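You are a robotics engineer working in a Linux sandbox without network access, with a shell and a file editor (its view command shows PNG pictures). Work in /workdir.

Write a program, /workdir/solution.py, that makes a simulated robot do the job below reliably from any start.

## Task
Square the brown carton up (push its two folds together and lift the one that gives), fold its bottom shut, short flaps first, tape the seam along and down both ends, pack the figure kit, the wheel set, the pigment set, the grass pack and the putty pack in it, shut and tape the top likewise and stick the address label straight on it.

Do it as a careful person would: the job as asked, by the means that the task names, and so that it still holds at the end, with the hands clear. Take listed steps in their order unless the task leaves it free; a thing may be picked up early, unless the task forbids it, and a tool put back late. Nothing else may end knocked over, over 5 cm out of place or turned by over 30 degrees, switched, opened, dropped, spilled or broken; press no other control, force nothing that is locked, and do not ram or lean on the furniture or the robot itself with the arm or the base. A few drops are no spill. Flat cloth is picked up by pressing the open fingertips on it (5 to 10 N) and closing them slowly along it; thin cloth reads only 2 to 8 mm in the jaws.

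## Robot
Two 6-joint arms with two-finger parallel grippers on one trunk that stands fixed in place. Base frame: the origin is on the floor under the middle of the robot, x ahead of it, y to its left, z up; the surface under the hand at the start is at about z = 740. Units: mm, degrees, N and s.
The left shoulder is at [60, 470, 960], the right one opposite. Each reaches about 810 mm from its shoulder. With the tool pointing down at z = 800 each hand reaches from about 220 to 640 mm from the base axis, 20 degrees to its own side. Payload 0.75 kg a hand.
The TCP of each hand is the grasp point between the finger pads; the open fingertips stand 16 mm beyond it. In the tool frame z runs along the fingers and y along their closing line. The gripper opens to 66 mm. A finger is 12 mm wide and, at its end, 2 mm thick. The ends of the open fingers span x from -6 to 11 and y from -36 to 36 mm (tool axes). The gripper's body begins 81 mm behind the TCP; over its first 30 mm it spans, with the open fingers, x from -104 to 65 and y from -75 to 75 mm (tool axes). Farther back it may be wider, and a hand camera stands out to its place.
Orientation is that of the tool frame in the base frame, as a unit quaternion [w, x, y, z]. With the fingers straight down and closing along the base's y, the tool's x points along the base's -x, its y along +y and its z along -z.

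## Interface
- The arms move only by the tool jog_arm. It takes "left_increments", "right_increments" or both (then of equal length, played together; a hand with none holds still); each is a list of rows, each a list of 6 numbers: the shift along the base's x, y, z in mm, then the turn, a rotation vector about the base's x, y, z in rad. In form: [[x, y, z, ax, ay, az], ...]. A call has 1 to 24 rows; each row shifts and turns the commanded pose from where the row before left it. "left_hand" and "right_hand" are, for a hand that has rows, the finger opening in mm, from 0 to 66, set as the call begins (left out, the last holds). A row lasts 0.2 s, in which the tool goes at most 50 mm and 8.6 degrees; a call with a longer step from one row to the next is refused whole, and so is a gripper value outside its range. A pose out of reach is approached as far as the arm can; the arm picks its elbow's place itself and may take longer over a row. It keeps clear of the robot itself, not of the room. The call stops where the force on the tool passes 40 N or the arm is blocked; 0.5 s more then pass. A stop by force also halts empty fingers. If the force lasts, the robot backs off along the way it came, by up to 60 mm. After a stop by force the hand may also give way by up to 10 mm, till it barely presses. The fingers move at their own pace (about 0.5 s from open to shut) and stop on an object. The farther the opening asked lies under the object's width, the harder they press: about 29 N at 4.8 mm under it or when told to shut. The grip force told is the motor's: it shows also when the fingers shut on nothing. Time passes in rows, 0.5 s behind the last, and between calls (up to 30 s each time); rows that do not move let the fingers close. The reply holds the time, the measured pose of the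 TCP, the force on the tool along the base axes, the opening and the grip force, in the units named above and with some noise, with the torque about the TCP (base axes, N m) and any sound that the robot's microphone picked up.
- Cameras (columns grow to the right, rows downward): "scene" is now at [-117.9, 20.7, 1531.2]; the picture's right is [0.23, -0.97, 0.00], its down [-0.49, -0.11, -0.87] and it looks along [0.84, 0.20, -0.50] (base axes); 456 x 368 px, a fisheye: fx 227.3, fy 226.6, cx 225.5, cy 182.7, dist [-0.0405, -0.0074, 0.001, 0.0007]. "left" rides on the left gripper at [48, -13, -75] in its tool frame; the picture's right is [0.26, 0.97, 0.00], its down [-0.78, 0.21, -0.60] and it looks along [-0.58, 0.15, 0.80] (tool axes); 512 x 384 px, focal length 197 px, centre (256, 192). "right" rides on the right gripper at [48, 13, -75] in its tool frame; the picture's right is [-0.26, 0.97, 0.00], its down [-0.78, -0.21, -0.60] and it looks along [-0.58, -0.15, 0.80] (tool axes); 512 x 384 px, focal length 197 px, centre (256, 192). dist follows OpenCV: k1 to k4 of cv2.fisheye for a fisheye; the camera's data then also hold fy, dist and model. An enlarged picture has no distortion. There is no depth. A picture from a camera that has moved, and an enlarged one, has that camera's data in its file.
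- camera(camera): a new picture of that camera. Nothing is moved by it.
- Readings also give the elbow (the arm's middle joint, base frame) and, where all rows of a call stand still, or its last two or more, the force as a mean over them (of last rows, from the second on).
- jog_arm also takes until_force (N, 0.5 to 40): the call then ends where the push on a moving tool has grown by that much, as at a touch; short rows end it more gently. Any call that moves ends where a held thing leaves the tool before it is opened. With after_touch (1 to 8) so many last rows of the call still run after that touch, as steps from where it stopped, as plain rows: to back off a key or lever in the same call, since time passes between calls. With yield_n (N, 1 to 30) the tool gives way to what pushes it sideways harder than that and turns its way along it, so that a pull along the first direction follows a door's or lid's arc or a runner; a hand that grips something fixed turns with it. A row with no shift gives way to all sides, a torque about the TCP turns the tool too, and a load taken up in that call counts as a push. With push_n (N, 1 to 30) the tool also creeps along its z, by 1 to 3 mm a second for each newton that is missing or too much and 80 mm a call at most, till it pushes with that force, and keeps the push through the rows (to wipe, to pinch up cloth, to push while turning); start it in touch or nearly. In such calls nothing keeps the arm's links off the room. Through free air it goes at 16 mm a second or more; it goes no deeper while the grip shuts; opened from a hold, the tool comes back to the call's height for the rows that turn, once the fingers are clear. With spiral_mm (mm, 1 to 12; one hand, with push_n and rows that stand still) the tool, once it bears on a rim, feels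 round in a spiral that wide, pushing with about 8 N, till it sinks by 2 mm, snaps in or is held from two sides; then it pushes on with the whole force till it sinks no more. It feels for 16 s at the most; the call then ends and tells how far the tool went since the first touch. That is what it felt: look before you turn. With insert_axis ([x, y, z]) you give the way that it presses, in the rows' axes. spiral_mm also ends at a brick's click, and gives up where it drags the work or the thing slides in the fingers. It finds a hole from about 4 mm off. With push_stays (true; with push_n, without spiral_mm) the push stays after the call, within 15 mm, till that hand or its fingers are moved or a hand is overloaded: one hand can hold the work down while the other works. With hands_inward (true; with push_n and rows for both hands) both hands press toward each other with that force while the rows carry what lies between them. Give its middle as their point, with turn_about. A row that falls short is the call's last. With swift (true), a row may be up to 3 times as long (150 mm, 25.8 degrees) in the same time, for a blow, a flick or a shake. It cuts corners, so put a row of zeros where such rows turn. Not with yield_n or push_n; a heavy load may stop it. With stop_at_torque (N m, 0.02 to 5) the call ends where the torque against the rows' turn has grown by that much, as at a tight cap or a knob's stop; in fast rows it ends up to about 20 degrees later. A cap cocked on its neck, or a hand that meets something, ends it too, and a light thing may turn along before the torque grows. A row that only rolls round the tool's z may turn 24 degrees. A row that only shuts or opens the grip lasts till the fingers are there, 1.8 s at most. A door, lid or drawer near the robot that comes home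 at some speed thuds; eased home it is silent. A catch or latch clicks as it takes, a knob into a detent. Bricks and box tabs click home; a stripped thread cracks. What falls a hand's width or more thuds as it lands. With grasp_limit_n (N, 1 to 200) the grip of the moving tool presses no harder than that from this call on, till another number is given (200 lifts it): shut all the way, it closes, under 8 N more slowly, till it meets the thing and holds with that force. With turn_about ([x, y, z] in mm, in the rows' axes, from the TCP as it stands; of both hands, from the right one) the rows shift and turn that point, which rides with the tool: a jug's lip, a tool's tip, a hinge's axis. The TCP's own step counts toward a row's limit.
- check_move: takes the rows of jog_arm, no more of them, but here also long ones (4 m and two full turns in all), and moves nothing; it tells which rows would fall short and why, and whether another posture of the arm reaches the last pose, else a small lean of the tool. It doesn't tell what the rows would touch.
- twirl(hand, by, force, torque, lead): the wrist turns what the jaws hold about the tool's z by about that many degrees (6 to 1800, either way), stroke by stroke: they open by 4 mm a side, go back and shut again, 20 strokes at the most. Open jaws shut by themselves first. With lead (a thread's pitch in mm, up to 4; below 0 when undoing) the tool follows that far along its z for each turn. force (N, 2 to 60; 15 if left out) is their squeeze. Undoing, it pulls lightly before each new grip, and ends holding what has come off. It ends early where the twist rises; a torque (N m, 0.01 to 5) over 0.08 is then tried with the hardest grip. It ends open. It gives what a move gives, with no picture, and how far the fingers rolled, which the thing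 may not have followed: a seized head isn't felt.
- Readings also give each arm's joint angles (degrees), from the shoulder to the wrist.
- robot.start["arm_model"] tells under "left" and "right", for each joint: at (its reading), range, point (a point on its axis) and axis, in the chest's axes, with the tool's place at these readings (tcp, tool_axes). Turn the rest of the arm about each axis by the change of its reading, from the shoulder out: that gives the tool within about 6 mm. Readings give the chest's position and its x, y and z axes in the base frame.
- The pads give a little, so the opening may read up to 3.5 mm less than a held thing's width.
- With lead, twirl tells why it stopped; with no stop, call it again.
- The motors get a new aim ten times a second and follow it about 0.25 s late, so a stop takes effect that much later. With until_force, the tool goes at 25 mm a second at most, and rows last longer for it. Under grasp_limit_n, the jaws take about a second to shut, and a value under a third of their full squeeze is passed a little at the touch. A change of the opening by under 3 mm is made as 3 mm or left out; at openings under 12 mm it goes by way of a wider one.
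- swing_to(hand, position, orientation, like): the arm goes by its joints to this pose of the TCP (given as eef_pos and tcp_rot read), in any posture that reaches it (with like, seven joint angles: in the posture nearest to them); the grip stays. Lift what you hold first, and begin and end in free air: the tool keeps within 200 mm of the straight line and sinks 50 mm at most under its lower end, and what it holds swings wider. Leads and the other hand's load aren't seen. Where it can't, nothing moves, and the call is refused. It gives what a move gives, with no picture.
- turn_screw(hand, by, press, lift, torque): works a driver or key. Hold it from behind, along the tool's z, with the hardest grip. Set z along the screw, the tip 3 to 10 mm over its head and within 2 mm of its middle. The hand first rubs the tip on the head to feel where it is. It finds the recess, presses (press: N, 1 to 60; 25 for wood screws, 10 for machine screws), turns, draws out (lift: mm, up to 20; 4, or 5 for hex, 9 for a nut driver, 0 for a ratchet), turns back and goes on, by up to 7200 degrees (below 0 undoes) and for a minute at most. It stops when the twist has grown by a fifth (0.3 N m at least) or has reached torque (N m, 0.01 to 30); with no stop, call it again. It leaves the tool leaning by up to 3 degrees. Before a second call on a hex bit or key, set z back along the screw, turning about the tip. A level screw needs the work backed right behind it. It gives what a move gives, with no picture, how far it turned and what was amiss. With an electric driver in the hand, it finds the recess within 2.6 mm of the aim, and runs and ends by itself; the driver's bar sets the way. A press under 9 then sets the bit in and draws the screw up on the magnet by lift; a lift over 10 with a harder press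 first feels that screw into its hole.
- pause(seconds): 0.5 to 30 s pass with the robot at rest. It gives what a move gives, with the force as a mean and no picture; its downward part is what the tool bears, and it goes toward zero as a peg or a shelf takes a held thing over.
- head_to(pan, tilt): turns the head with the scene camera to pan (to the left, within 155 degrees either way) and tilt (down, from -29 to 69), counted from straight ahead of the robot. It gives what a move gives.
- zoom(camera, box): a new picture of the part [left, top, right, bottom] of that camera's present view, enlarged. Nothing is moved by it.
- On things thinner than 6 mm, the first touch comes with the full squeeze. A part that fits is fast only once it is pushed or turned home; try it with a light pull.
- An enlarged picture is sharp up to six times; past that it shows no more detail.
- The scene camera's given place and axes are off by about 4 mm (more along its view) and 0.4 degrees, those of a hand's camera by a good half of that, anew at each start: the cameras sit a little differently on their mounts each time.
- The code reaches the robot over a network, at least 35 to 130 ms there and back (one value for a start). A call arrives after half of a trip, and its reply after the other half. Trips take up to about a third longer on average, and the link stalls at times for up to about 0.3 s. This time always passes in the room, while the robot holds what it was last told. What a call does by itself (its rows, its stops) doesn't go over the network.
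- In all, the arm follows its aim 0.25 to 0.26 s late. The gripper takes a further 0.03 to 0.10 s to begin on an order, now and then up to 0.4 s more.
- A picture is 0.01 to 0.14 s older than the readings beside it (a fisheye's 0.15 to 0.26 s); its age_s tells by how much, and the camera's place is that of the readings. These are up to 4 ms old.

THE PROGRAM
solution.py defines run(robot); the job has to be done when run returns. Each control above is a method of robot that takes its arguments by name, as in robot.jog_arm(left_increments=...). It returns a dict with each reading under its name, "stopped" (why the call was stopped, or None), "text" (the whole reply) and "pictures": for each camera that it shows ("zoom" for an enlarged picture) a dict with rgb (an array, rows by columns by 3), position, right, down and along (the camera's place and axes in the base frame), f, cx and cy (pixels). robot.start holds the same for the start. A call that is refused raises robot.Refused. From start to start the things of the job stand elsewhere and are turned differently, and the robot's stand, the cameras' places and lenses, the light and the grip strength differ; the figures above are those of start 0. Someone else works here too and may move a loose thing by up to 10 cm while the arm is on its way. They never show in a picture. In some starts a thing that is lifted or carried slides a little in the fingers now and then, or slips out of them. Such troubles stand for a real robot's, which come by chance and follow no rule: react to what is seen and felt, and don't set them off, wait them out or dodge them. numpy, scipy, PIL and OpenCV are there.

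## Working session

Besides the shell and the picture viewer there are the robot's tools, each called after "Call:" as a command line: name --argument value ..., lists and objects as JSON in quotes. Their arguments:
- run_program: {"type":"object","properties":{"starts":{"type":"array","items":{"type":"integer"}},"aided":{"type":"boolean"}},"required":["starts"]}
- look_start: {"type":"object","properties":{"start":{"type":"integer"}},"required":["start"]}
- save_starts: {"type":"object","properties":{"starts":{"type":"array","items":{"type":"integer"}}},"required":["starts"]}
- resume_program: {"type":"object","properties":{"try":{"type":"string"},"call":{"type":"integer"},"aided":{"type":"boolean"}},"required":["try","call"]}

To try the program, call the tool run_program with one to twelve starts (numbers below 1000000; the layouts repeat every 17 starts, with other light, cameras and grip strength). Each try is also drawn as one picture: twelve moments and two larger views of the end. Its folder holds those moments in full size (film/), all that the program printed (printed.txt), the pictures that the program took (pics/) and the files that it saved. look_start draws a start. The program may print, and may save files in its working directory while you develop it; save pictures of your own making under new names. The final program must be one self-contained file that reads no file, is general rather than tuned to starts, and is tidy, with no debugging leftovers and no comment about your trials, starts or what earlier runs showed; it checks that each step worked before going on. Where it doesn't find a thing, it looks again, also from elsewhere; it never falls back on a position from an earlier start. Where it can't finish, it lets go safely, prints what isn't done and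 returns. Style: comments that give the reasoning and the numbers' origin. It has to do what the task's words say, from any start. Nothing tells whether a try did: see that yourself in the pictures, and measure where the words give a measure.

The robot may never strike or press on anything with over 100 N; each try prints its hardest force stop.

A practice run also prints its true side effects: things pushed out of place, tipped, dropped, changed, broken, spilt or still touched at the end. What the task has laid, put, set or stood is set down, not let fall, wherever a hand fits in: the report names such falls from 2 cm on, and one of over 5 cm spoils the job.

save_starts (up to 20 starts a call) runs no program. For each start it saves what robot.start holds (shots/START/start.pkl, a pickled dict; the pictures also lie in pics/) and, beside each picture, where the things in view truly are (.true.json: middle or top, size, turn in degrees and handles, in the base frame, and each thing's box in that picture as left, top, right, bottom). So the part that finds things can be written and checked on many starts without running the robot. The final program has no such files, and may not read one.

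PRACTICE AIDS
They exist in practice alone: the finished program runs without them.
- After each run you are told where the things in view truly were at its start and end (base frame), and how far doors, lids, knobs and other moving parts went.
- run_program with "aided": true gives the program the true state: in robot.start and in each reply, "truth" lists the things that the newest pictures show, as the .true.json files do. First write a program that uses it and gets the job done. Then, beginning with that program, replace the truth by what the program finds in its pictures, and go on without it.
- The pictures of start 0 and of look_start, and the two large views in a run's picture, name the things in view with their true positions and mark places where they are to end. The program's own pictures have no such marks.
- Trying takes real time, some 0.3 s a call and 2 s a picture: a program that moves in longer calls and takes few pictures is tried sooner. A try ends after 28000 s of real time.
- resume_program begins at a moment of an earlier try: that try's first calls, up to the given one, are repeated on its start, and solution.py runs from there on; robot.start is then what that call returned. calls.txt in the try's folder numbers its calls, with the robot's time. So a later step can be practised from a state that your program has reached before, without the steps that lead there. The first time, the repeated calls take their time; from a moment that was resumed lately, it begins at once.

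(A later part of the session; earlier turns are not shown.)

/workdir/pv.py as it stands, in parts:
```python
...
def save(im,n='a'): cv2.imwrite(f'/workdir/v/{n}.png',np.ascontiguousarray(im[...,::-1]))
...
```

```bash
cd /workdir && grep -n "^def \|^class \|^    def " solution.py | head -200
```

```text
25:class Trouble(Exception):
31:def vec(*v):
35:def unit(v):
39:def sind(a):
43:def cosd(a):
47:def wrap(a, period=360.0):
51:def heading(v):
55:def rx(a):
60:def ry(a):
65:def rz(a):
70:def turn(rotvec):
75:def turn_of(R):
79:def axes(z, x=None, y=None):
87:class Pose:
93:    def __init__(self, p=(0, 0, 0), R=np.eye(3), force=(0, 0, 0)):
96:    def __matmul__(self, other):
101:    def __add__(self, shift):
104:    def __sub__(self, shift):
107:    def pushing(self, force):
110:    def inv(self):
113:    def toward(self, other, t):
116:    def nudged(self, step):
120:    def step_to(self, other):
124:def flat_pose(x, y, z, yaw=0.0):
128:def yaw_of(pose):
132:def agree(a, b, mm, degrees):
137:def lattice(*ranges, n=3):
142:def gap(points, frame, low, high):
173:def finger(width, side, length):
179:def place(point, R, part=TIP, force=(0, 0, 0)):
184:def shoulder(hand):
188:def links(hand, q):
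200:def forward(hand, q):
204:def torques(hand, q, force, part):
211:def inverse(hand, pose, near=None):
230:def slack(q):
235:def joints_for(hand, pose, near=None):
242:def at_ease(hand, pose, spare=5):
248:def eased(hand, pose):
256:class Arm:
259:    def __init__(self, hand, reading):
268:    def unload(self):
272:    def restart(self):
279:    def read(self, reading):
285:    def recalibrate(self, change):
289:    def command(self, goal):
298:    def row_to(self, goal):
306:    def held_back(self):
310:    def arc_to(self, goal, steps=10):
319:class Body:
322:    def __init__(self, robot):
326:    def call(self, tool, **args):
339:    def move(self, left=None, right=None, speed=30, spin=6, free=False, grip=None, **options):
369:    def follow(self, stages, **options):
373:    def lag(self):
377:    def feel_table(self, hand, tool):
385:    def wait(self, seconds):
388:    def swing(self, left=None, right=None, **options):
393:    def rest(self, hands=HANDS):
396:    def leave(self, hands=HANDS, rise=120):
407:    def grip(self, hand, opening, rows=3, **options):
411:    def release(self, hand, opening):
433:def camera_frame(picture):
437:class View:
440:    def __init__(self, picture, camera, table=None, masked=True):
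445:    def pixels(self, points):
449:    def at_height(self, pixels, z):
454:    def scale(self, point):
459:    def table_scale(self):
463:    def read(self, points, image):
469:    def colour(self):
476:    def nearest_tint(self):
479:    def tinted(self, name):
483:    def white(self):
487:    def blind(self):
495:    def edges(self):
506:    def support(self, points, directions, slack, shifts=np.zeros((1, 3))):
521:def edge_filters(angle):
530:def find_fingertip(view, tool, width, side, reach):
552:def peak(before, at, after):
557:class Eye:
558:    def __init__(self, body):
564:    def picture(self, point, span):
577:    def view(self, point, span, masked=True):
581:    def hand_view(self, hand, masked=True):
588:    def views(self, point, span, masked=True):
594:    def from_above(self, point, masked=True):
605:    def calibrate(self):
662:class Prism:
665:    def __init__(self, frame, outline, low, high):
673:    def edges(self, eye):
681:    def hides(self, points, eye):
687:def block(frame, x, y, z):
691:def drum(centre, radius, z):
695:def sketch(view, pose, parts, spacing):
708:def slide_to_fit(view, parts, pose, reach, turn_by):
733:class Sighting(Pose):
736:    def __init__(self, pose, name, state, parts, masked):
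741:def find(eye, name, shapes, near, reach, turn_by, span=480, masked=True):
746:    def best(view, near, reach, turn_by):
760:def look_again(eye, seen, span=480, within=7):
769:def confirm(eye, seen, **options):
775:def first(pair):
779:def climb(score, start, steps, rounds=4):
792:class Evidence:
795:    def __init__(self, view, image):
798:    def within(self, corners):
816:class Pack(Pose):
819:    def __init__(self, name, size, x, y, yaw):
826:def pack_evidence(view, name):
837:def fit_pack(view, name, middle, sizes, yaws):
848:def spot_pack(eye, view, name):
861:def table_views(eye):
870:def find_packs(eye, names):
881:def close_look(eye, pack):
890:def confirm_pack(eye, pack):
899:def find_packed(eye, box):
921:def pack_opening(pack):
926:def pack_grip(pack, flip, pitch, roll, back=0):
935:def obstacles(eye, pack, others):
945:def choose_grip(pack, boxes, hands=HANDS, pitches=PITCHES, back=0, spare=5):
964:def check_hold(body, hand, pack):
970:def pick_pack(body, eye, pack, hand, grip):
987:def set_down(body, hand, pack, tool, height):
997:def hook_pack(body, eye, pack, boxes):
1021:def set_aside(body, eye, pack, others, boxes):
1047:def clear_packs(body, eye):
1071:def flap(wall, span, z, bend):
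1076:def carton_parts(upper, lower=0, angle=90, frame=Pose()):
1090:def sleeves(*angles):
1095:def boxes(rim, *stages):
1101:def find_sleeve(eye):
1108:def find_carton(eye, shapes, spot=WORK, yaw=0, turn_by=35):
1112:def taped(view, frame, stretch):
1116:    def tint(x, y):
1128:def pressing(sleeve, spots, rise, force):
1142:def drag_flat(body, eye, sleeve, goal):
1156:def backstop(sleeve, back=0, rise=0, lean=22, force=0):
1169:def in_notch(sleeve, angle, radius=WIDTH, inward=0, down=0):
1175:def raise_sleeve(body, eye, sleeve, angle):
1210:def overbend(body, sleeve, start):
1222:def square_up(body, eye):
1244:def clamp(middle, back=0, force=0, roll=0, rise=12):
1259:def roll_over(body, eye, carton, start, roll_from, roll_to, end):
1275:def stand_up(body, eye):
1283:def on_flap(box, crease, angle, radius, R, back=0, force=0):
1296:def on_short_flaps(box, angle, radius=62, back=0, force=0):
1307:def fold_short(body, eye, box):
1323:def on_long_flaps(box, angle, back=0, force=0):
1332:def fold_long(body, eye, box):
1355:def fold_flaps(body, eye, rim):
1369:def inside_long_flaps(box, angle, radius=52, back=0, force=0):
1380:def splay(body, eye):
1397:def at_corners(box, side, back=0, force=0):
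1410:def slide(body, eye, box, goal, side):
1422:def turn_across(body, eye, rim):
1430:def turn_along(body, eye, rim):
1438:def turn_over(body, eye):
1455:def in_berth(box, pack):
1463:def pack_next(body, eye):
1507:def find_gun(eye):
1517:def in_hand(swing, along, twist, across=0, aside=0, roll=0):
1522:def find_held_gun(body, eye):
1530:    def score(numbers, slack):
1555:def on_handle(gun, pitch=0):
1560:def check_gun(body):
1565:def lay_gun_flat(body, eye, gun):
1591:def take_gun(body, eye, gun):
1621:def put_gun_back(body, eye):
1631:    def leaning(angle, rise=-1):
1643:def rolling(box, held, y, z, lean, push=(0, 0), aside=0):
1649:def holding_down(box, rise, force=0):
1654:def backing(box, z, back=0, force=0):
1659:def tape_along(body, eye, box, held):
1684:def tape_down(body, eye, box, held):
1713:def wall_taped(body, eye, box):
1721:def tape_right_half(body, eye, rim):
1747:def find_label(eye):
1752:def find_held_label(body, eye, held):
1763:    def cover(numbers):
1778:def on_right_wall(box, back=0):
1783:def make_room(body, eye):
1797:def pinching(label, skew):
1805:def take_label(body, eye):
1822:def laying(spot, held, along, rise):
1827:def on_label(spot, along, rise=0, force=0):
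1831:def stick_label(body, eye):
1862:def withdraw(body):
1877:def see_through(body, eye, rounds, step, *args):
1890:def calibrate(_body, eye):
1894:def shutting(side, rim):
1916:def run(robot):
```

```bash
cd /workdir && sed -n 955,1068p solution.py; sed -n 1463,1500p solution.py; sed -n 1858,1925p solution.py
```

```text
        bite = -(local @ TIP)[2] - pack.size[1] / 2 * abs(np.tan(np.radians(grip[2])))     # of the upper finger
        for hand in hands:
            if bite > 4 and at_ease(hand, tool, spare) and at_ease(hand, tool + HOVER * Z, spare):
                room = min(gap(tool @ outline, *box) for box in boxes)
                cost = abs(grip[2]) + 0.3 * abs(grip[1] - PACKING_PITCH) + 0.03 * abs(inverse(hand, tool)[5])
                options.append((cost + 5 * max(0, 12 - room) + 50 * (hand == "right"), hand, grip))
    return min(options)[1:] if options else (None, None)


def check_hold(body, hand, pack):
    """The pads give by up to 3.5 mm, and the pack's size is known to 2 mm or so."""
    if not pack.size[1] - 8 < body.arm[hand].width < pack.size[1] + 6:
        raise Trouble(f"the {pack.name} isn't in the fingers")


def pick_pack(body, eye, pack, hand, grip):
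    """Takes the pack and lifts it by 52 mm, over the tallest of its neighbours."""
    arm, tool = body.arm[hand], pack @ pack_grip(pack, *grip)
    body.swing(**{hand: tool + HOVER * Z}, grip={hand: pack_opening(pack)})
    confirm_pack(eye, pack)
    body.move(**{hand: tool + 25 * Z}, speed=20, free=True)
    confirm_pack(eye, pack)
    body.move(**{hand: tool}, speed=8)
    if arm.held_back()[2] > 5:
        raise Trouble(f"a finger has landed on the {pack.name}")
    body.grip(hand, 0, rows=8, grasp_limit_n=PACK_GRIP)
    check_hold(body, hand, pack)
    arm.put_down = lambda: set_down(body, hand, pack, tool, max(HOVER, arm.pose.p[2] - tool.p[2] + 20))
    body.move(**{hand: tool + 52 * Z}, speed=15)
    check_hold(body, hand, pack)


def set_down(body, hand, pack, tool, height):
    """Comes in at this height, stands the pack on the table and only then lets go."""
    body.swing(**{hand: tool + height * Z})
    check_hold(body, hand, pack)
    body.move(**{hand: tool + 12 * Z}, speed=15, free=True)
    body.move(**{hand: tool}, speed=5)
    body.release(hand, pack_opening(pack))
    body.move(**{hand: tool + HOVER * Z}, speed=20)


def hook_pack(body, eye, pack, boxes):
    """Far off the hand has to slant, and then only gets across a pack that points at the shoulder.

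    So a finger reaches 9 mm over this one's far side, by its nearer end, and draws it in by 45 mm.
    A roll of 30 degrees brings that finger ahead; the other one hangs lower, beyond the pack's end.
    """
    away = pack.p - shoulder("left")
    (end, side), (length, width, _) = np.sign(away @ pack.R[:, :2]), pack.size
    edge, out = pack @ vec((13 - length / 2) * end, (width / 2 + 2) * side, 0), side * pack.R[:, 1]
    for pitch in FAR_PITCHES:
        R = rz(heading(away)) @ ry(-pitch) @ DOWN @ rz(-30 * end * side)
        tool = place(edge, R, finger(36, -end * side, 9)[6])        # the edge of its pad that faces down
        room = min(gap((tool - pull * out) @ HAND_BODY, *box) for box in boxes for pull in (0, 45))
        if at_ease("left", tool, 1.6) and room > 3:
            break
    else:
        raise Trouble(f"the {pack.name} lies out of reach")
    body.swing(left=tool + HOVER * Z, grip={"left": 36})
    confirm_pack(eye, pack)
    body.move(left=tool + 25 * Z, speed=20, free=True)
    body.move(left=[tool, tool - 45 * out, tool - 40 * out + 30 * Z], speed=5)
    body.leave(["left"])


def set_aside(body, eye, pack, others, boxes):
    """Moves one pack to a free waiting place or, from the right hand's side, to where the left can take it."""
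    hand, grip = choose_grip(pack, boxes)
    if hand is None:        # then by its nearer end, with the shoulder almost at its stop
        hand, grip = choose_grip(pack, boxes, ["left"], FAR_PITCHES, back=pack.size[0] / 2 - 13, spare=2)
    if hand is None:
        return hook_pack(body, eye, pack, boxes)
    spots = [spot for spot in (WAITING if hand == "left" else HAND_OVER)
             if all(np.hypot(*(spot - other.p[:2])) > 90 for other in others)]
    local = pack_grip(pack, 0, grip[1], 0, grip[3])     # once it is lifted, a pack lies square between the pads
    ends = [flat_pose(*spot, pack.p[2], yaw) @ local for spot in spots for yaw in sorted(range(-165, 181, 15), key=abs)]
    ends = (e for e in ends if all(gap(e @ HAND_BODY, other, other.low, other.high) > 8 for other in others))
    end = next((e for e in ends if at_ease(hand, e) and at_ease(hand, e + HOVER * Z)), None)
    if end is None:
        raise Trouble(f"there is no free place for the {pack.name}")
    pick_pack(body, eye, pack, hand, grip)
    lifted = body.arm[hand].goal
    if lifted.p[0] > 450 and lifted.p[1] < 200:     # first back from the label feeder
        way = lifted + 70 * unit((shoulder(hand) - lifted.p) * (1, 1, 0))
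        if hand == "right":                         # this one has to pass in front of it
            way = flat_pose(390, -220, pack.p[2] + 52, 60) @ local
        body.swing(**{hand: way})
    set_down(body, hand, pack, end, 52)
    body.rest([hand])


def clear_packs(body, eye):
    """Squaring and turning the carton need the whole middle of the table, so the packs wait at the side."""
    eye.feeder = eye.feeder or find_label(eye)
    *others, pack = sorted(find_packs(eye, PACKS).values(), key=lambda pack: (pack.p[1] < 340, pack.p[1]))
    if pack.p[1] >= 340:        # then all are among the waiting places, which begin at y = 370
        return True
    pack = close_look(eye, pack)
    set_aside(body, eye, pack, others, obstacles(eye, pack, others))


# ---------------------------------------------------------------- finding the carton

# The carton's measures between its creases, from the pictures.
LENGTH, WIDTH, DEPTH, FLAP, CARD = 220.0, 150.0, 91.0, 75.0, 3.5
END, SIDE = LENGTH / 2 + CARD, WIDTH / 2 + CARD         # from the middle to the outer faces
# Lying, the carton is a sleeve. Its frame is on the table under the front wall's middle, y along that wall.
# Standing, its frame is level with the upper long creases, y along the seam.
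RIM_ON_FLAPS, RIM_ON_BOTTOM = TABLE + DEPTH + FLAP + 1, TABLE + DEPTH + 2.5
# Here both arms reach all round the carton, clear of the robot's plate, the label feeder and the tape gun.
WORK = (335, 25)
# How far the short and the long flaps stand bent in at the stages of the work, in degrees.
UPRIGHT, SPLAYED, AJAR, CLOSED = (0, 0), (0, -42), (87, 53), (90, 90)
def pack_next(body, eye):
    """Packs the first one of the list that isn't seen in the carton. The left hand does it, from its side."""
    box = find_carton(eye, boxes(RIM_ON_BOTTOM, SPLAYED))
    inside = find_packed(eye, box)
    if len(inside) == len(PACKS):
        return True
    pack, *others = find_packs(eye, [name for name in PACKS if name not in inside]).values()
    pack = close_look(eye, pack)
    room = obstacles(eye, pack, others) + [(box, (-SIDE - 50, -END, -DEPTH), (SIDE + 50, END, FLAP))]
    hand, grip = choose_grip(pack, room, ["left"], [PACKING_PITCH])
    if hand is None:
        return set_aside(body, eye, pack, others, room)
    pick_pack(body, eye, pack, hand, grip)
    arm, tool = body.arm[hand], in_berth(box, pack)
    inward = -0.25 * BERTHS[pack.name][0] * box.R[:, 1]     # on the way in it keeps off the short flaps
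    high = RIM_ON_BOTTOM + FLAP + 60                        # a pack hangs 36 mm at most under the TCP
    above = tool + inward + (high - tool.p[2]) * Z
    body.move(left=eased(hand, arm.goal + (high - arm.goal.p[2]) * Z), speed=25)
    body.swing(left=above)
    check_hold(body, hand, pack)
    confirm(eye, box)
    body.move(left=tool + inward + 55 * Z, speed=20, free=True)
    arm.put_down = None         # from here on it is best left in the carton
    body.move(left=[tool + 10 * Z, tool], speed=6)
    body.release(hand, min(66, pack.size[1] + 7))
    body.move(left=[tool - 25 * tool.R[:, 2], tool + inward + 55 * Z], speed=8)
    body.move(left=above, speed=25)
    body.rest([hand])


# ---------------------------------------------------------------- finding the tape gun

# The gun's frame is in its middle: x from the handle to the roller, z along the roller's axle. Measured in pictures.
HANDLE, ROLL, ROLLER = vec(-95, -17, 0), vec(41, 6.5, 0), vec(141.5, -51.5, 0)
GUN_FOOT, GUN_MIDDLE, ROLLER_RADIUS, GUN_WEIGHT = vec(149, -55, -27), vec(35, 0, 0), 12, 3.5
GUN_PARTS = [block(Pose(), (-147, -21), (-27, -7), (-13.5, 13.5)), drum(ROLL[:2], 54, (-24, 24)),
             drum(ROLL[:2], 36.5, (-24.4, 24.4)), drum(ROLLER[:2], 13.5, (-23, 23)),
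             Prism(Pose(), [(-33, -33), (101, -51), (142, -58.5), (147, -49.5), (73, 18), (-32, 20)], -28, -27)]


# ---------------------------------------------------------------- the job

def withdraw(body):
    """Puts down what is still held, lets go, and takes both hands up and back to rest."""
    for hand, arm in body.arm.items():
        put_down, arm.put_down = arm.put_down, None
        with suppress(Trouble):
            if put_down and arm.width > 14:
                put_down()
        arm.unload()
        with suppress(Trouble):
            body.release(hand, min(66, arm.width + 12))
    for _ in range(3):
        with suppress(Trouble):
            return body.leave()


def see_through(body, eye, rounds, step, *args):
    """Repeats a step, which begins by looking and says True once it sees its work done."""
    reason = "it doesn't stay so"
    for _ in range(rounds):
        try:
            if step(body, eye, *args):
                return
        except (Trouble, ValueError, cv2.error) as trouble:     # a fit to a picture that shows nothing may also fail
            reason = trouble
            withdraw(body)
    raise Trouble(reason)


def calibrate(_body, eye):
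    return eye.calibrate()


def shutting(side, rim):
    return [(f"fold the {side} flaps", 5, fold_flaps, rim),
            (f"tape half of the {side} seam", 10, tape_right_half, rim),
            ("turn the carton across", 4, turn_across, rim),
            ("turn it on", 4, turn_along, rim),
            (f"tape the rest of the {side} seam", 10, tape_right_half, rim)]


# What to do, the most rounds for it (at least twice what it takes without mishap), and the step that does it.
PLAN = [("calibrate the hands", 2, calibrate),
        ("clear the work spot", 16, clear_packs),
        ("square the carton up", 12, square_up),
        ("stand it up", 4, stand_up),
        *shutting("bottom", RIM_ON_FLAPS),
        ("turn it over", 4, turn_over),
        ("open its top wide", 4, splay),
        ("pack the five packs", 14, pack_next),
        *shutting("top", RIM_ON_BOTTOM),
        ("push the carton aside", 4, make_room),
        ("stick the label on", 4, stick_label)]


def run(robot):
    body = Body(robot)
    eye = Eye(body)
    for n, (_, *step) in enumerate(PLAN):
        try:
            see_through(body, eye, *step)
        except Trouble as trouble:
            print(f"Stopped, because {trouble}. Not done: " + "; ".join(task for task, *_ in PLAN[n:]) + ".")
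            return
    print("The carton is packed, taped and labelled.")
```

```bash
cd /workdir && for s in 1020 1024; do echo == $s; head -190 runs/112_start$s/calls.txt | cut -c1-110 | grep -v "zoom\|camera\|head_to" ; done | head -260
```

```text
== 1020
3 3.8 s jog_arm
4 4.9 s pause
7 7.6 s jog_arm
8 8.7 s pause
11 11.4 s jog_arm
12 12.5 s pause
15 15.2 s jog_arm
16 16.3 s pause
19 19.0 s jog_arm
20 20.1 s pause
23 22.8 s jog_arm
24 23.9 s pause
27 26.6 s jog_arm
28 27.7 s pause
31 30.4 s jog_arm
32 31.5 s pause
35 37.5 s jog_arm
36 38.8 s pause
38 43.5 s jog_arm
39 47.0 s jog_arm
40 48.6 s jog_arm
41 53.0 s jog_arm
42 54.4 s pause
47 60.6 s jog_arm
48 61.6 s pause
50 63.0 s jog_arm
51 64.0 s pause
53 65.6 s jog_arm
54 69.1 s jog_arm
55 70.5 s jog_arm
56 73.2 s jog_arm
57 74.5 s jog_arm
58 75.7 s jog_arm
59 77.1 s jog_arm
60 79.7 s jog_arm
61 80.8 s pause
65 86.0 s jog_arm
66 87.0 s pause
68 88.5 s jog_arm
69 89.5 s pause
71 91.1 s jog_arm
72 94.6 s jog_arm
73 97.5 s jog_arm
74 98.8 s jog_arm
75 100.0 s jog_arm
76 101.4 s jog_arm
77 104.0 s jog_arm
78 105.0 s pause
82 109.9 s jog_arm
83 111.0 s pause
85 112.3 s jog_arm
86 113.4 s pause
88 114.9 s jog_arm
89 118.3 s jog_arm
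90 119.7 s jog_arm
91 122.5 s jog_arm
92 123.6 s jog_arm
93 124.8 s jog_arm
94 126.4 s jog_arm
95 127.8 s jog_arm
96 132.4 s jog_arm
97 133.5 s pause
101 140.1 s jog_arm
102 141.1 s pause
104 142.5 s jog_arm
105 143.5 s pause
107 145.1 s jog_arm
108 148.6 s jog_arm
109 150.0 s jog_arm
110 152.3 s jog_arm
111 154.9 s jog_arm
112 156.3 s jog_arm
113 157.4 s jog_arm
114 158.8 s jog_arm
115 163.4 s jog_arm
116 164.5 s pause
120 170.3 s jog_arm
121 171.4 s pause
123 172.7 s jog_arm
124 173.8 s pause
126 175.3 s jog_arm
127 178.7 s jog_arm
128 180.0 s jog_arm
129 184.6 s jog_arm
130 185.8 s jog_arm
131 187.0 s jog_arm
132 188.4 s jog_arm
133 189.7 s jog_arm
134 193.1 s jog_arm
135 194.2 s pause
139 200.9 s jog_arm
140 201.9 s pause
142 203.2 s jog_arm
143 204.3 s pause
145 205.9 s jog_arm
146 209.2 s jog_arm
147 210.9 s jog_arm
148 214.0 s jog_arm
149 218.6 s jog_arm
150 219.8 s jog_arm
151 220.9 s jog_arm
152 222.3 s jog_arm
153 223.7 s jog_arm
154 228.3 s jog_arm
155 229.3 s pause
159 235.9 s jog_arm
160 237.0 s pause
162 238.3 s jog_arm
163 239.4 s pause
165 240.9 s jog_arm
166 244.1 s jog_arm
167 245.4 s jog_arm
168 248.1 s jog_arm
169 249.3 s jog_arm
170 250.5 s jog_arm
171 252.7 s jog_arm
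172 254.1 s jog_arm
173 256.8 s jog_arm
174 257.9 s pause
178 264.7 s jog_arm
179 265.8 s pause
181 267.1 s jog_arm
182 268.1 s pause
184 269.7 s jog_arm
185 273.1 s jog_arm
186 274.4 s jog_arm
187 277.0 s jog_arm
188 279.6 s jog_arm
189 280.8 s jog_arm
190 281.9 s jog_arm
== 1024
3 4.0 s jog_arm
4 5.2 s pause
7 7.9 s jog_arm
8 9.0 s pause
11 11.8 s jog_arm
12 12.8 s pause
15 15.6 s jog_arm
16 16.7 s pause
19 19.5 s jog_arm
20 20.5 s pause
23 23.4 s jog_arm
24 24.5 s pause
27 27.3 s jog_arm
28 28.3 s pause
31 31.1 s jog_arm
32 32.2 s pause
35 38.5 s jog_arm
36 39.6 s pause
38 44.2 s jog_arm
39 47.8 s jog_arm
40 49.4 s jog_arm
41 53.8 s jog_arm
42 55.4 s pause
47 63.5 s jog_arm
48 64.6 s pause
50 66.0 s jog_arm
51 67.0 s pause
53 68.6 s jog_arm
54 71.7 s jog_arm
55 73.1 s jog_arm
56 75.7 s jog_arm
57 80.3 s jog_arm
58 81.5 s jog_arm
59 82.6 s jog_arm
60 84.5 s jog_arm
61 85.8 s jog_arm
62 90.4 s jog_arm
63 91.5 s pause
67 97.1 s jog_arm
68 98.2 s pause
70 99.6 s jog_arm
71 100.6 s pause
73 102.2 s jog_arm
74 105.4 s jog_arm
75 106.8 s jog_arm
76 111.4 s jog_arm
77 112.6 s jog_arm
78 113.8 s jog_arm
79 116.0 s jog_arm
80 117.4 s jog_arm
81 120.8 s jog_arm
82 121.8 s pause
86 128.4 s jog_arm
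87 129.5 s pause
89 130.9 s jog_arm
90 131.9 s pause
92 133.5 s jog_arm
93 136.7 s jog_arm
94 138.1 s jog_arm
95 142.7 s jog_arm
96 143.9 s jog_arm
97 145.1 s jog_arm
98 146.8 s jog_arm
99 148.2 s jog_arm
100 152.8 s jog_arm
101 153.9 s pause
105 160.8 s jog_arm
106 161.8 s pause
108 163.2 s jog_arm
109 164.2 s pause
111 165.8 s jog_arm
112 168.6 s jog_arm
113 170.1 s jog_arm
114 172.9 s jog_arm
115 175.5 s jog_arm
116 176.7 s jog_arm
117 178.4 s jog_arm
118 180.6 s jog_arm
119 182.0 s jog_arm
120 184.6 s jog_arm
121 185.7 s pause
125 192.4 s jog_arm
126 193.4 s pause
128 194.8 s jog_arm
129 195.9 s pause
131 197.4 s jog_arm
132 200.4 s jog_arm
133 202.5 s jog_arm
134 203.9 s jog_arm
135 205.2 s jog_arm
136 206.6 s jog_arm
137 209.8 s jog_arm
138 210.9 s pause
142 217.6 s jog_arm
143 218.7 s pause
145 220.1 s jog_arm
146 221.1 s pause
148 222.7 s jog_arm
149 225.9 s jog_arm
150 227.3 s jog_arm
151 229.8 s jog_arm
152 232.8 s jog_arm
153 234.0 s jog_arm
154 235.2 s jog_arm
155 236.6 s jog_arm
156 238.0 s jog_arm
157 242.6 s jog_arm
158 243.6 s pause
162 251.1 s jog_arm
163 252.7 s jog_arm
164 253.7 s pause
166 255.1 s jog_arm
167 256.2 s pause
169 257.7 s jog_arm
170 260.9 s jog_arm
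171 262.3 s jog_arm
172 267.7 s jog_arm
173 269.5 s jog_arm
174 270.7 s jog_arm
175 271.9 s jog_arm
176 274.1 s jog_arm
177 275.5 s jog_arm
178 279.1 s jog_arm
179 280.1 s pause
184 295.0 s jog_arm
185 296.3 s jog_arm
186 297.4 s pause
188 301.3 s jog_arm
```

```bash
cd /workdir && ls runs/112_start1020/pics | head -90 | tr '\n' ' '; echo; sed -n 188,300p runs/112_start1020/calls.txt | tr '\n' ';'; echo; echo; sed -n 430,580p runs/112_start1024/calls.txt | tr '\n' ';'
```

```text
000_left.json 000_left.png 000_right.json 000_right.png 000_scene.json 000_scene.png 002_scene.json 002_scene.png 005_zoom.json 005_zoom.png 006_zoom.json 006_zoom.png 010_zoom.json 010_zoom.png 011_zoom.json 011_zoom.png 014_zoom.json 014_zoom.png 015_zoom.json 015_zoom.png 019_zoom.json 019_zoom.png 020_zoom.json 020_zoom.png 023_zoom.json 023_zoom.png 024_zoom.json 024_zoom.png 028_zoom.json 028_zoom.png 029_zoom.json 029_zoom.png 032_zoom.json 032_zoom.png 033_zoom.json 033_zoom.png 037_zoom.json 037_zoom.png 038_zoom.json 038_zoom.png 042_zoom.json 042_zoom.png 051_zoom.json 051_zoom.png 052_zoom.json 052_zoom.png 053_zoom.json 053_zoom.png 054_zoom.json 054_zoom.png 058_zoom.json 058_zoom.png 061_zoom.json 061_zoom.png 074_zoom.json 074_zoom.png 075_zoom.json 075_zoom.png 076_zoom.json 076_zoom.png 080_zoom.json 080_zoom.png 083_zoom.json 083_zoom.png 095_zoom.json 095_zoom.png 096_zoom.json 096_zoom.png 097_zoom.json 097_zoom.png 101_zoom.json 101_zoom.png 104_zoom.json 104_zoom.png 118_zoom.json 118_zoom.png 119_zoom.json 119_zoom.png 120_zoom.json 120_zoom.png 124_zoom.json 124_zoom.png 127_zoom.json 127_zoom.png 140_zoom.json 140_zoom.png 141_zoom.json 141_zoom.png 142_zoom.json 142_zoom.png 
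188 279.6 s jog_arm;189 280.8 s jog_arm;190 281.9 s jog_arm;191 283.3 s jog_arm;192 284.7 s jog_arm;193 288.6 s jog_arm;194 289.7 s pause;195 289.8 s zoom;196 289.9 s zoom;197 291.9 s zoom;198 299.9 s zoom;199 306.0 s jog_arm;200 307.2 s jog_arm;201 308.2 s pause;202 308.3 s zoom;203 312.0 s jog_arm;204 315.8 s jog_arm;205 317.6 s jog_arm;206 319.0 s jog_arm;207 322.4 s jog_arm;208 323.4 s pause;209 323.5 s zoom;210 331.0 s zoom;211 336.3 s jog_arm;212 337.4 s jog_arm;213 338.5 s pause;214 338.6 s zoom;215 342.3 s jog_arm;216 344.5 s jog_arm;217 346.3 s jog_arm;218 347.7 s jog_arm;219 350.9 s jog_arm;220 351.9 s pause;221 352.0 s zoom;222 359.2 s zoom;223 364.7 s jog_arm;224 365.9 s jog_arm;225 366.9 s pause;226 367.0 s zoom;227 370.8 s jog_arm;228 373.0 s jog_arm;229 374.7 s jog_arm;230 376.2 s jog_arm;231 379.4 s jog_arm;232 380.5 s pause;233 380.5 s zoom;234 388.1 s zoom;235 394.1 s jog_arm;236 395.6 s jog_arm;237 396.7 s pause;238 396.8 s zoom;239 400.8 s jog_arm;240 402.4 s jog_arm;241 403.3 s jog_arm;242 404.7 s jog_arm;243 406.1 s jog_arm;244 411.5 s jog_arm;245 413.8 s jog_arm;246 419.2 s jog_arm;247 420.4 s jog_arm;248 421.8 s jog_arm;249 426.6 s jog_arm;250 432.0 s jog_arm;251 434.5 s jog_arm;252 465.1 s pause;253 470.1 s jog_arm;254 472.6 s jog_arm;255 474.0 s jog_arm;256 478.6 s jog_arm;257 479.7 s pause;258 479.7 s zoom;259 486.7 s zoom;260 489.8 s zoom;261 498.8 s jog_arm;262 500.8 s jog_arm;263 501.9 s pause;264 501.9 s zoom;265 505.3 s jog_arm;266 507.5 s jog_arm;267 513.0 s jog_arm;268 516.2 s jog_arm;269 518.3 s jog_arm;270 520.3 s jog_arm;271 522.4 s jog_arm;272 527.1 s jog_arm;273 528.2 s pause;274 528.3 s zoom;275 532.4 s zoom;276 541.6 s jog_arm;277 543.1 s jog_arm;278 544.2 s pause;279 544.2 s zoom;280 550.6 s jog_arm;281 555.2 s jog_arm;282 585.8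 s pause;283 589.0 s jog_arm;284 590.5 s jog_arm;285 595.1 s jog_arm;286 596.2 s pause;287 596.3 s zoom;288 605.6 s jog_arm;289 607.0 s jog_arm;290 608.1 s pause;291 608.1 s zoom;292 611.9 s jog_arm;293 613.0 s jog_arm;294 614.6 s pause;295 615.3 s jog_arm;296 616.9 s pause;297 617.7 s jog_arm;298 619.2 s pause;299 623.0 s jog_arm;300 648.6 s pause;

430 956.7 s jog_arm;431 962.4 s jog_arm;432 967.8 s jog_arm;433 969.8 s jog_arm;434 973.4 s jog_arm;435 975.4 s jog_arm;436 977.4 s jog_arm;437 982.8 s jog_arm;438 983.8 s jog_arm;439 984.8 s pause;440 984.9 s zoom;441 986.9 s zoom;442 994.2 s jog_arm;443 995.3 s pause;444 995.4 s zoom;445 998.4 s jog_arm;446 1002.8 s jog_arm;447 1008.4 s pause;448 1010.6 s jog_arm;449 1012.1 s jog_arm;450 1016.8 s jog_arm;451 1017.9 s pause;452 1018.0 s zoom;453 1020.9 s zoom;454 1022.2 s zoom;455 1022.4 s zoom;456 1022.5 s zoom;457 1024.1 s zoom;458 1028.9 s jog_arm;459 1029.9 s pause;460 1030.0 s zoom;461 1031.3 s jog_arm;462 1032.4 s pause;463 1032.4 s zoom;464 1033.9 s jog_arm;465 1036.7 s jog_arm;466 1038.1 s jog_arm;467 1039.9 s jog_arm;468 1044.5 s jog_arm;469 1045.5 s pause;470 1045.6 s zoom;471 1049.0 s jog_arm;472 1051.8 s jog_arm;473 1054.0 s jog_arm;474 1056.4 s jog_arm;475 1058.2 s jog_arm;476 1062.8 s jog_arm;477 1063.9 s pause;478 1064.0 s zoom;479 1065.4 s zoom;480 1065.6 s zoom;481 1065.7 s zoom;482 1066.9 s zoom;483 1070.5 s jog_arm;484 1071.6 s pause;485 1071.7 s zoom;486 1072.9 s jog_arm;487 1074.0 s pause;488 1074.1 s zoom;489 1075.6 s jog_arm;490 1078.6 s jog_arm;491 1080.0 s jog_arm;492 1081.7 s jog_arm;493 1086.3 s jog_arm;494 1087.4 s pause;495 1087.5 s zoom;496 1091.0 s jog_arm;497 1093.8 s jog_arm;498 1095.1 s jog_arm;499 1097.5 s jog_arm;500 1099.3 s jog_arm;501 1102.9 s jog_arm;502 1104.0 s pause;503 1104.1 s zoom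;504 1105.7 s zoom;505 1105.9 s zoom;506 1106.0 s zoom;507 1107.0 s zoom;508 1110.7 s jog_arm;509 1111.7 s pause;510 1111.8 s zoom;511 1113.1 s jog_arm;512 1114.2 s pause;513 1114.2 s zoom;514 1115.7 s jog_arm;515 1118.7 s jog_arm;516 1120.1 s jog_arm;517 1121.9 s jog_arm;518 1126.3 s jog_arm;519 1127.3 s pause;520 1127.4 s zoom;521 1131.1 s jog_arm;522 1133.7 s jog_arm;523 1135.1 s jog_arm;524 1137.2 s jog_arm;525 1139.0 s jog_arm;526 1143.3 s jog_arm;527 1144.3 s pause;528 1144.4 s zoom;529 1145.8 s zoom;530 1146.0 s zoom;531 1146.0 s zoom;532 1146.8 s zoom;533 1151.7 s jog_arm;534 1152.8 s pause;535 1152.8 s zoom;536 1154.1 s jog_arm;537 1155.2 s pause;538 1155.2 s zoom;539 1156.7 s jog_arm;540 1159.9 s jog_arm;541 1161.3 s jog_arm;542 1163.1 s jog_arm;543 1167.7 s jog_arm;544 1168.8 s pause;545 1168.8 s zoom;546 1172.5 s jog_arm;547 1175.1 s jog_arm;548 1176.4 s jog_arm;549 1178.8 s jog_arm;550 1180.7 s jog_arm;551 1184.4 s jog_arm;552 1185.5 s pause;553 1185.6 s zoom;554 1187.0 s zoom;555 1187.1 s zoom;556 1187.2 s zoom;557 1187.8 s zoom;558 1190.7 s jog_arm;559 1191.8 s pause;560 1191.8 s zoom;561 1193.1 s jog_arm;562 1194.2 s pause;563 1194.2 s zoom;564 1195.7 s jog_arm;565 1198.7 s jog_arm;566 1201.1 s jog_arm;567 1202.5 s jog_arm;568 1203.9 s jog_arm;569 1205.3 s jog_arm;570 1207.9 s jog_arm;571 1209.0 s pause;572 1209.0 s zoom;573 1210.5 s zoom;574 1210.7 s zoom;575 1210.8 s zoom;576 1211.3 s zoom;577 1214.3 s jog_arm;578 1215.3 s pause;579 1215.4 s zoom;580 1216.7 s jog_arm;
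```

View /workdir/runs/112_start1020/film.png

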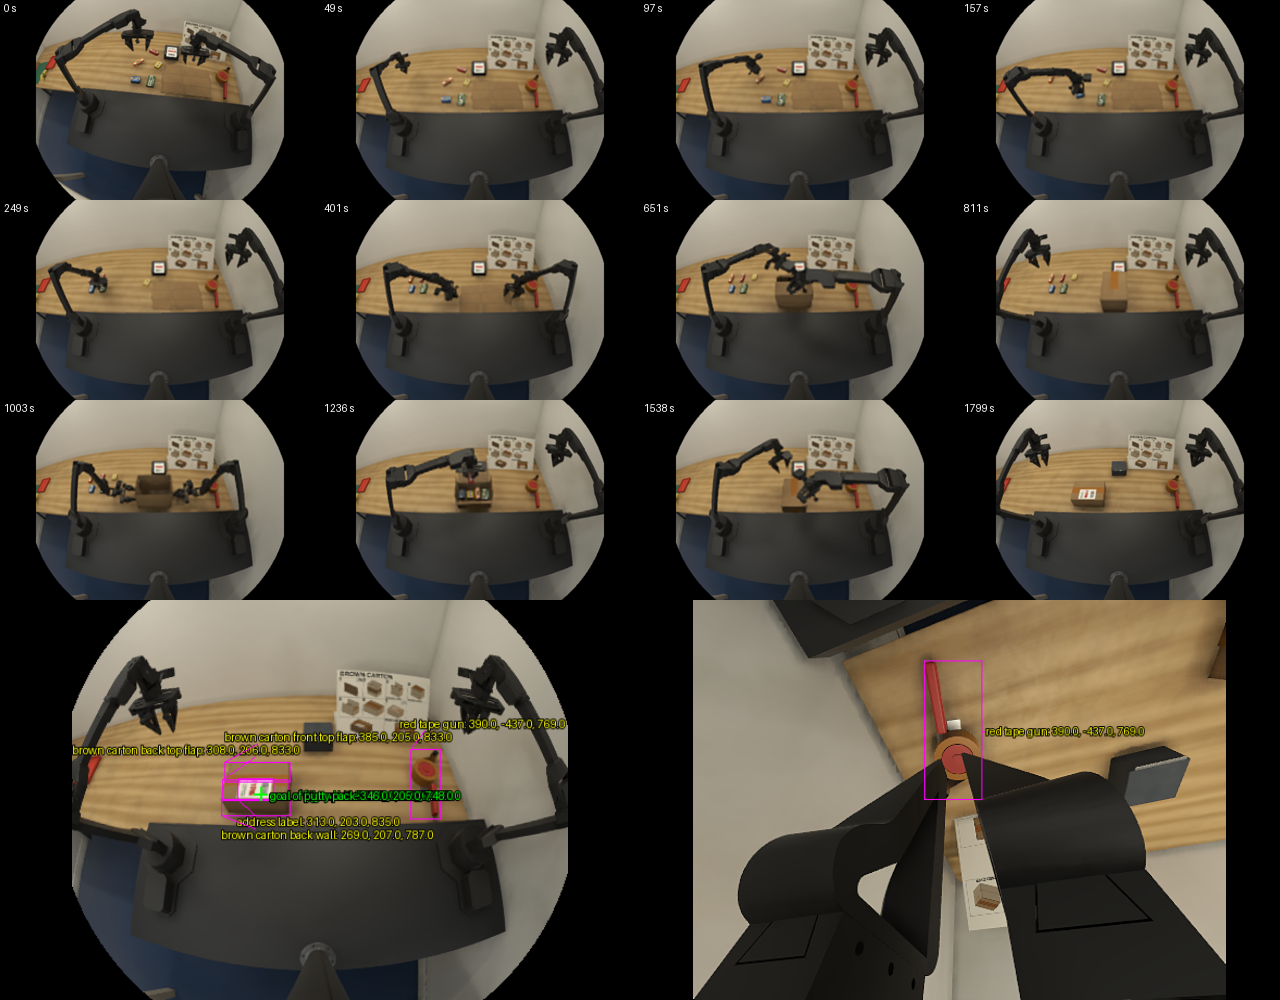

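```bash
cd /workdir && cat > /tmp/sheet.py <<'E'
import sys,glob,os
from PIL import Image, ImageDraw
d,lo,hi,out=sys.argv[1],int(sys.argv[2]),int(sys.argv[3]),sys.argv[4]
fs=[f for f in sorted(glob.glob(d+'/pics/*.png'),key=lambda f:int(os.path.basename(f).split('_')[0])) if lo<=int(os.path.basename(f).split('_')[0])<=hi]
print([os.path.basename(f) for f in fs])
W,H=300,240;n=6
im=Image.new('RGB',(W*n,H*((len(fs)+n-1)//n)))
for i,f in enumerate(fs):
    t=Image.open(f).convert('RGB');t.thumbnail((W,H));ImageDraw.Draw(t).text((3,3),os.path.basename(f),fill=(255,0,255))
    im.paste(t,(W*(i%n),H*(i//n)))
im.save(out)
E
python3 /tmp/sheet.py runs/112_start1020 51 200 /tmp/s1020.png; ls runs/112_start1024/pics/*.png | xargs -n1 basename | sort -n | tr '\n' ' '
```

```text
['051_zoom.png', '052_zoom.png', '053_zoom.png', '054_zoom.png', '058_zoom.png', '061_zoom.png', '074_zoom.png', '075_zoom.png', '076_zoom.png', '080_zoom.png', '083_zoom.png', '095_zoom.png', '096_zoom.png', '097_zoom.png', '101_zoom.png', '104_zoom.png', '118_zoom.png', '119_zoom.png', '120_zoom.png', '124_zoom.png', '127_zoom.png', '140_zoom.png', '141_zoom.png', '142_zoom.png', '146_zoom.png', '149_zoom.png', '162_zoom.png', '163_zoom.png', '164_zoom.png', '168_zoom.png', '171_zoom.png', '185_zoom.png', '186_zoom.png', '187_zoom.png', '191_zoom.png', '194_zoom.png']
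000_left.png 000_right.png 000_scene.png 002_scene.png 005_zoom.png 006_zoom.png 010_zoom.png 011_zoom.png 014_zoom.png 015_zoom.png 019_zoom.png 020_zoom.png 024_zoom.png 025_zoom.png 029_zoom.png 030_zoom.png 033_zoom.png 034_zoom.png 038_zoom.png 039_zoom.png 043_zoom.png 052_zoom.png 053_zoom.png 054_zoom.png 055_zoom.png 059_zoom.png 062_zoom.png 078_zoom.png 079_zoom.png 080_zoom.png 084_zoom.png 087_zoom.png 101_zoom.png 102_zoom.png 103_zoom.png 107_zoom.png 111_zoom.png 124_zoom.png 125_zoom.png 126_zoom.png 130_zoom.png 134_zoom.png 148_zoom.png 149_zoom.png 150_zoom.png 153_zoom.png 157_zoom.png 167_zoom.png 168_zoom.png 169_zoom.png 173_zoom.png 176_zoom.png 190_zoom.png 191_zoom.png 192_zoom.png 196_zoom.png 200_zoom.png 213_zoom.png 214_zoom.png 215_zoom.png 216_zoom.png 221_zoom.png 229_zoom.png 230_zoom.png 235_zoom.png 242_zoom.png 243_zoom.png 248_zoom.png 271_zoom.png 272_zoom.png 274_zoom.png 278_zoom.png 289_zoom.png 290_zoom.png 295_zoom.png 304_zoom.png 308_zoom.png 324_zoom.png 325_zoom.png 326_zoom.png 327_zoom.png 328_zoom.png 332_zoom.png 339_zoom.png 343_zoom.png 347_zoom.png 358_zoom.png 371_zoom.png 380_zoom.png 381_zoom.png 384_right.png 387_zoom.png 392_zoom.png 400_zoom.png 401_zoom.png 405_zoom.png 415_zoom.png 416_zoom.png 417_zoom.png 418_zoom.png 419_zoom.png 423_zoom.png 429_zoom.png 433_zoom.png 438_zoom.png 448_zoom.png 461_zoom.png 470_zoom.png 471_zoom.png 474_right.png 478_zoom.png 482_zoom.png 494_zoom.png 495_zoom.png 499_zoom.png 507_zoom.png 508_zoom.png 509_zoom.png 510_zoom.png 511_zoom.png 512_zoom.png 515_zoom.png 518_zoom.png 525_zoom.png 534_zoom.png 535_zoom.png 536_zoom.png 537_zoom.png 538_zoom.png 541_zoom.png 544_zoom.png 551_zoom.png 559_zoom.png 560_zoom.png 562_zoom.png 563_zoom.png 564_zoom.png 567_zoom.png 570_zoom.png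 577_zoom.png 585_zoom.png 586_zoom.png 587_zoom.png 588_zoom.png 589_zoom.png 592_zoom.png 595_zoom.png 603_zoom.png 611_zoom.png 612_zoom.png 613_zoom.png 614_zoom.png 615_zoom.png 618_zoom.png 621_zoom.png 630_zoom.png 631_zoom.png 632_zoom.png 633_zoom.png 634_zoom.png 637_zoom.png 640_zoom.png 648_zoom.png 656_zoom.png 657_zoom.png 658_zoom.png 662_zoom.png 671_zoom.png 675_zoom.png 688_zoom.png 689_zoom.png 690_zoom.png 695_zoom.png 703_zoom.png 704_zoom.png 705_zoom.png 706_zoom.png 710_zoom.png 716_zoom.png 720_zoom.png 725_zoom.png 735_zoom.png 747_zoom.png 756_zoom.png 757_zoom.png 761_right.png 764_zoom.png 768_zoom.png 777_zoom.png 778_zoom.png 782_zoom.png 790_zoom.png 791_zoom.png 792_zoom.png 793_zoom.png 794_zoom.png 798_zoom.png 805_zoom.png 809_zoom.png 813_zoom.png 823_zoom.png 835_zoom.png 845_zoom.png 846_zoom.png 849_right.png 852_zoom.png 856_zoom.png 863_zoom.png 864_zoom.png 865_zoom.png 866_zoom.png 871_zoom.png 880_zoom.png 881_zoom.png 901_zoom.png 902_zoom.png 903_zoom.png 
```

View /tmp/s1020.png

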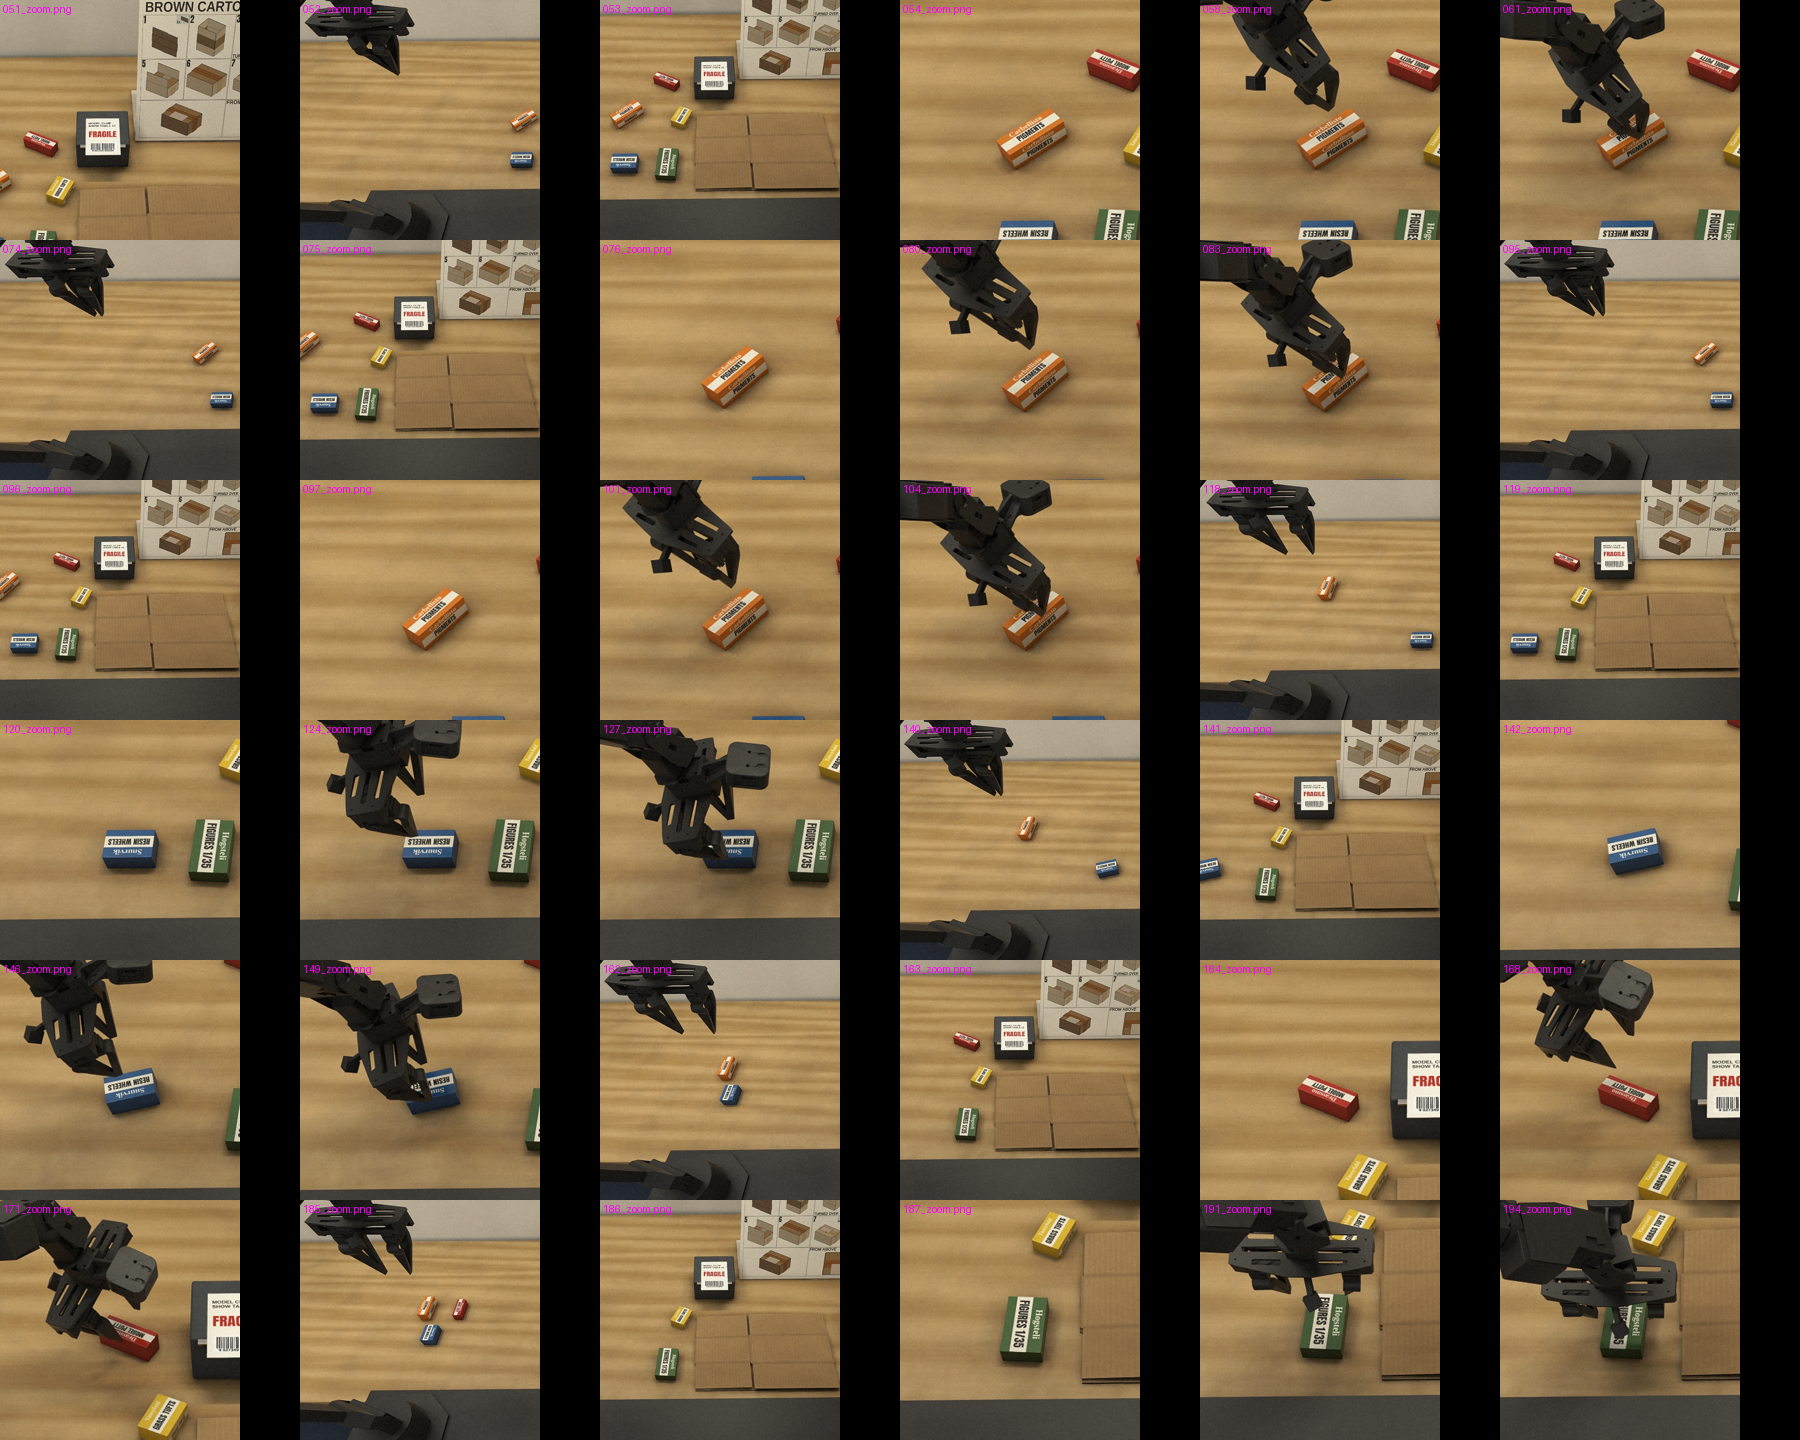

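```bash
cd /workdir && cmp solution.py v/final3.py && cat > solution.py <<'E'
def run(robot):
    s = robot.start
    print({k: s[k] for k in ("time", "left_eef_pos", "left_opening", "left_finger_force", "stopped")})
    print(s["text"][:600])
E
python3 /tmp/sheet.py runs/112_start1024 585 658 /tmp/s1024b.png; python3 /tmp/sheet.py runs/112_start1024 124 215 /tmp/s1024a.png; python3 -c "
from PIL import Image
a,b=Image.open('/tmp/s1024a.png'),Image.open('/tmp/s1024b.png')
im=Image.new('RGB',(a.width,a.height+b.height));im.paste(a,(0,0));im.paste(b,(0,a.height));im.save('/tmp/s1024.png')"
```

```text
['585_zoom.png', '586_zoom.png', '587_zoom.png', '588_zoom.png', '589_zoom.png', '592_zoom.png', '595_zoom.png', '603_zoom.png', '611_zoom.png', '612_zoom.png', '613_zoom.png', '614_zoom.png', '615_zoom.png', '618_zoom.png', '621_zoom.png', '630_zoom.png', '631_zoom.png', '632_zoom.png', '633_zoom.png', '634_zoom.png', '637_zoom.png', '640_zoom.png', '648_zoom.png', '656_zoom.png', '657_zoom.png', '658_zoom.png']
['124_zoom.png', '125_zoom.png', '126_zoom.png', '130_zoom.png', '134_zoom.png', '148_zoom.png', '149_zoom.png', '150_zoom.png', '153_zoom.png', '157_zoom.png', '167_zoom.png', '168_zoom.png', '169_zoom.png', '173_zoom.png', '176_zoom.png', '190_zoom.png', '191_zoom.png', '192_zoom.png', '196_zoom.png', '200_zoom.png', '213_zoom.png', '214_zoom.png', '215_zoom.png']
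```

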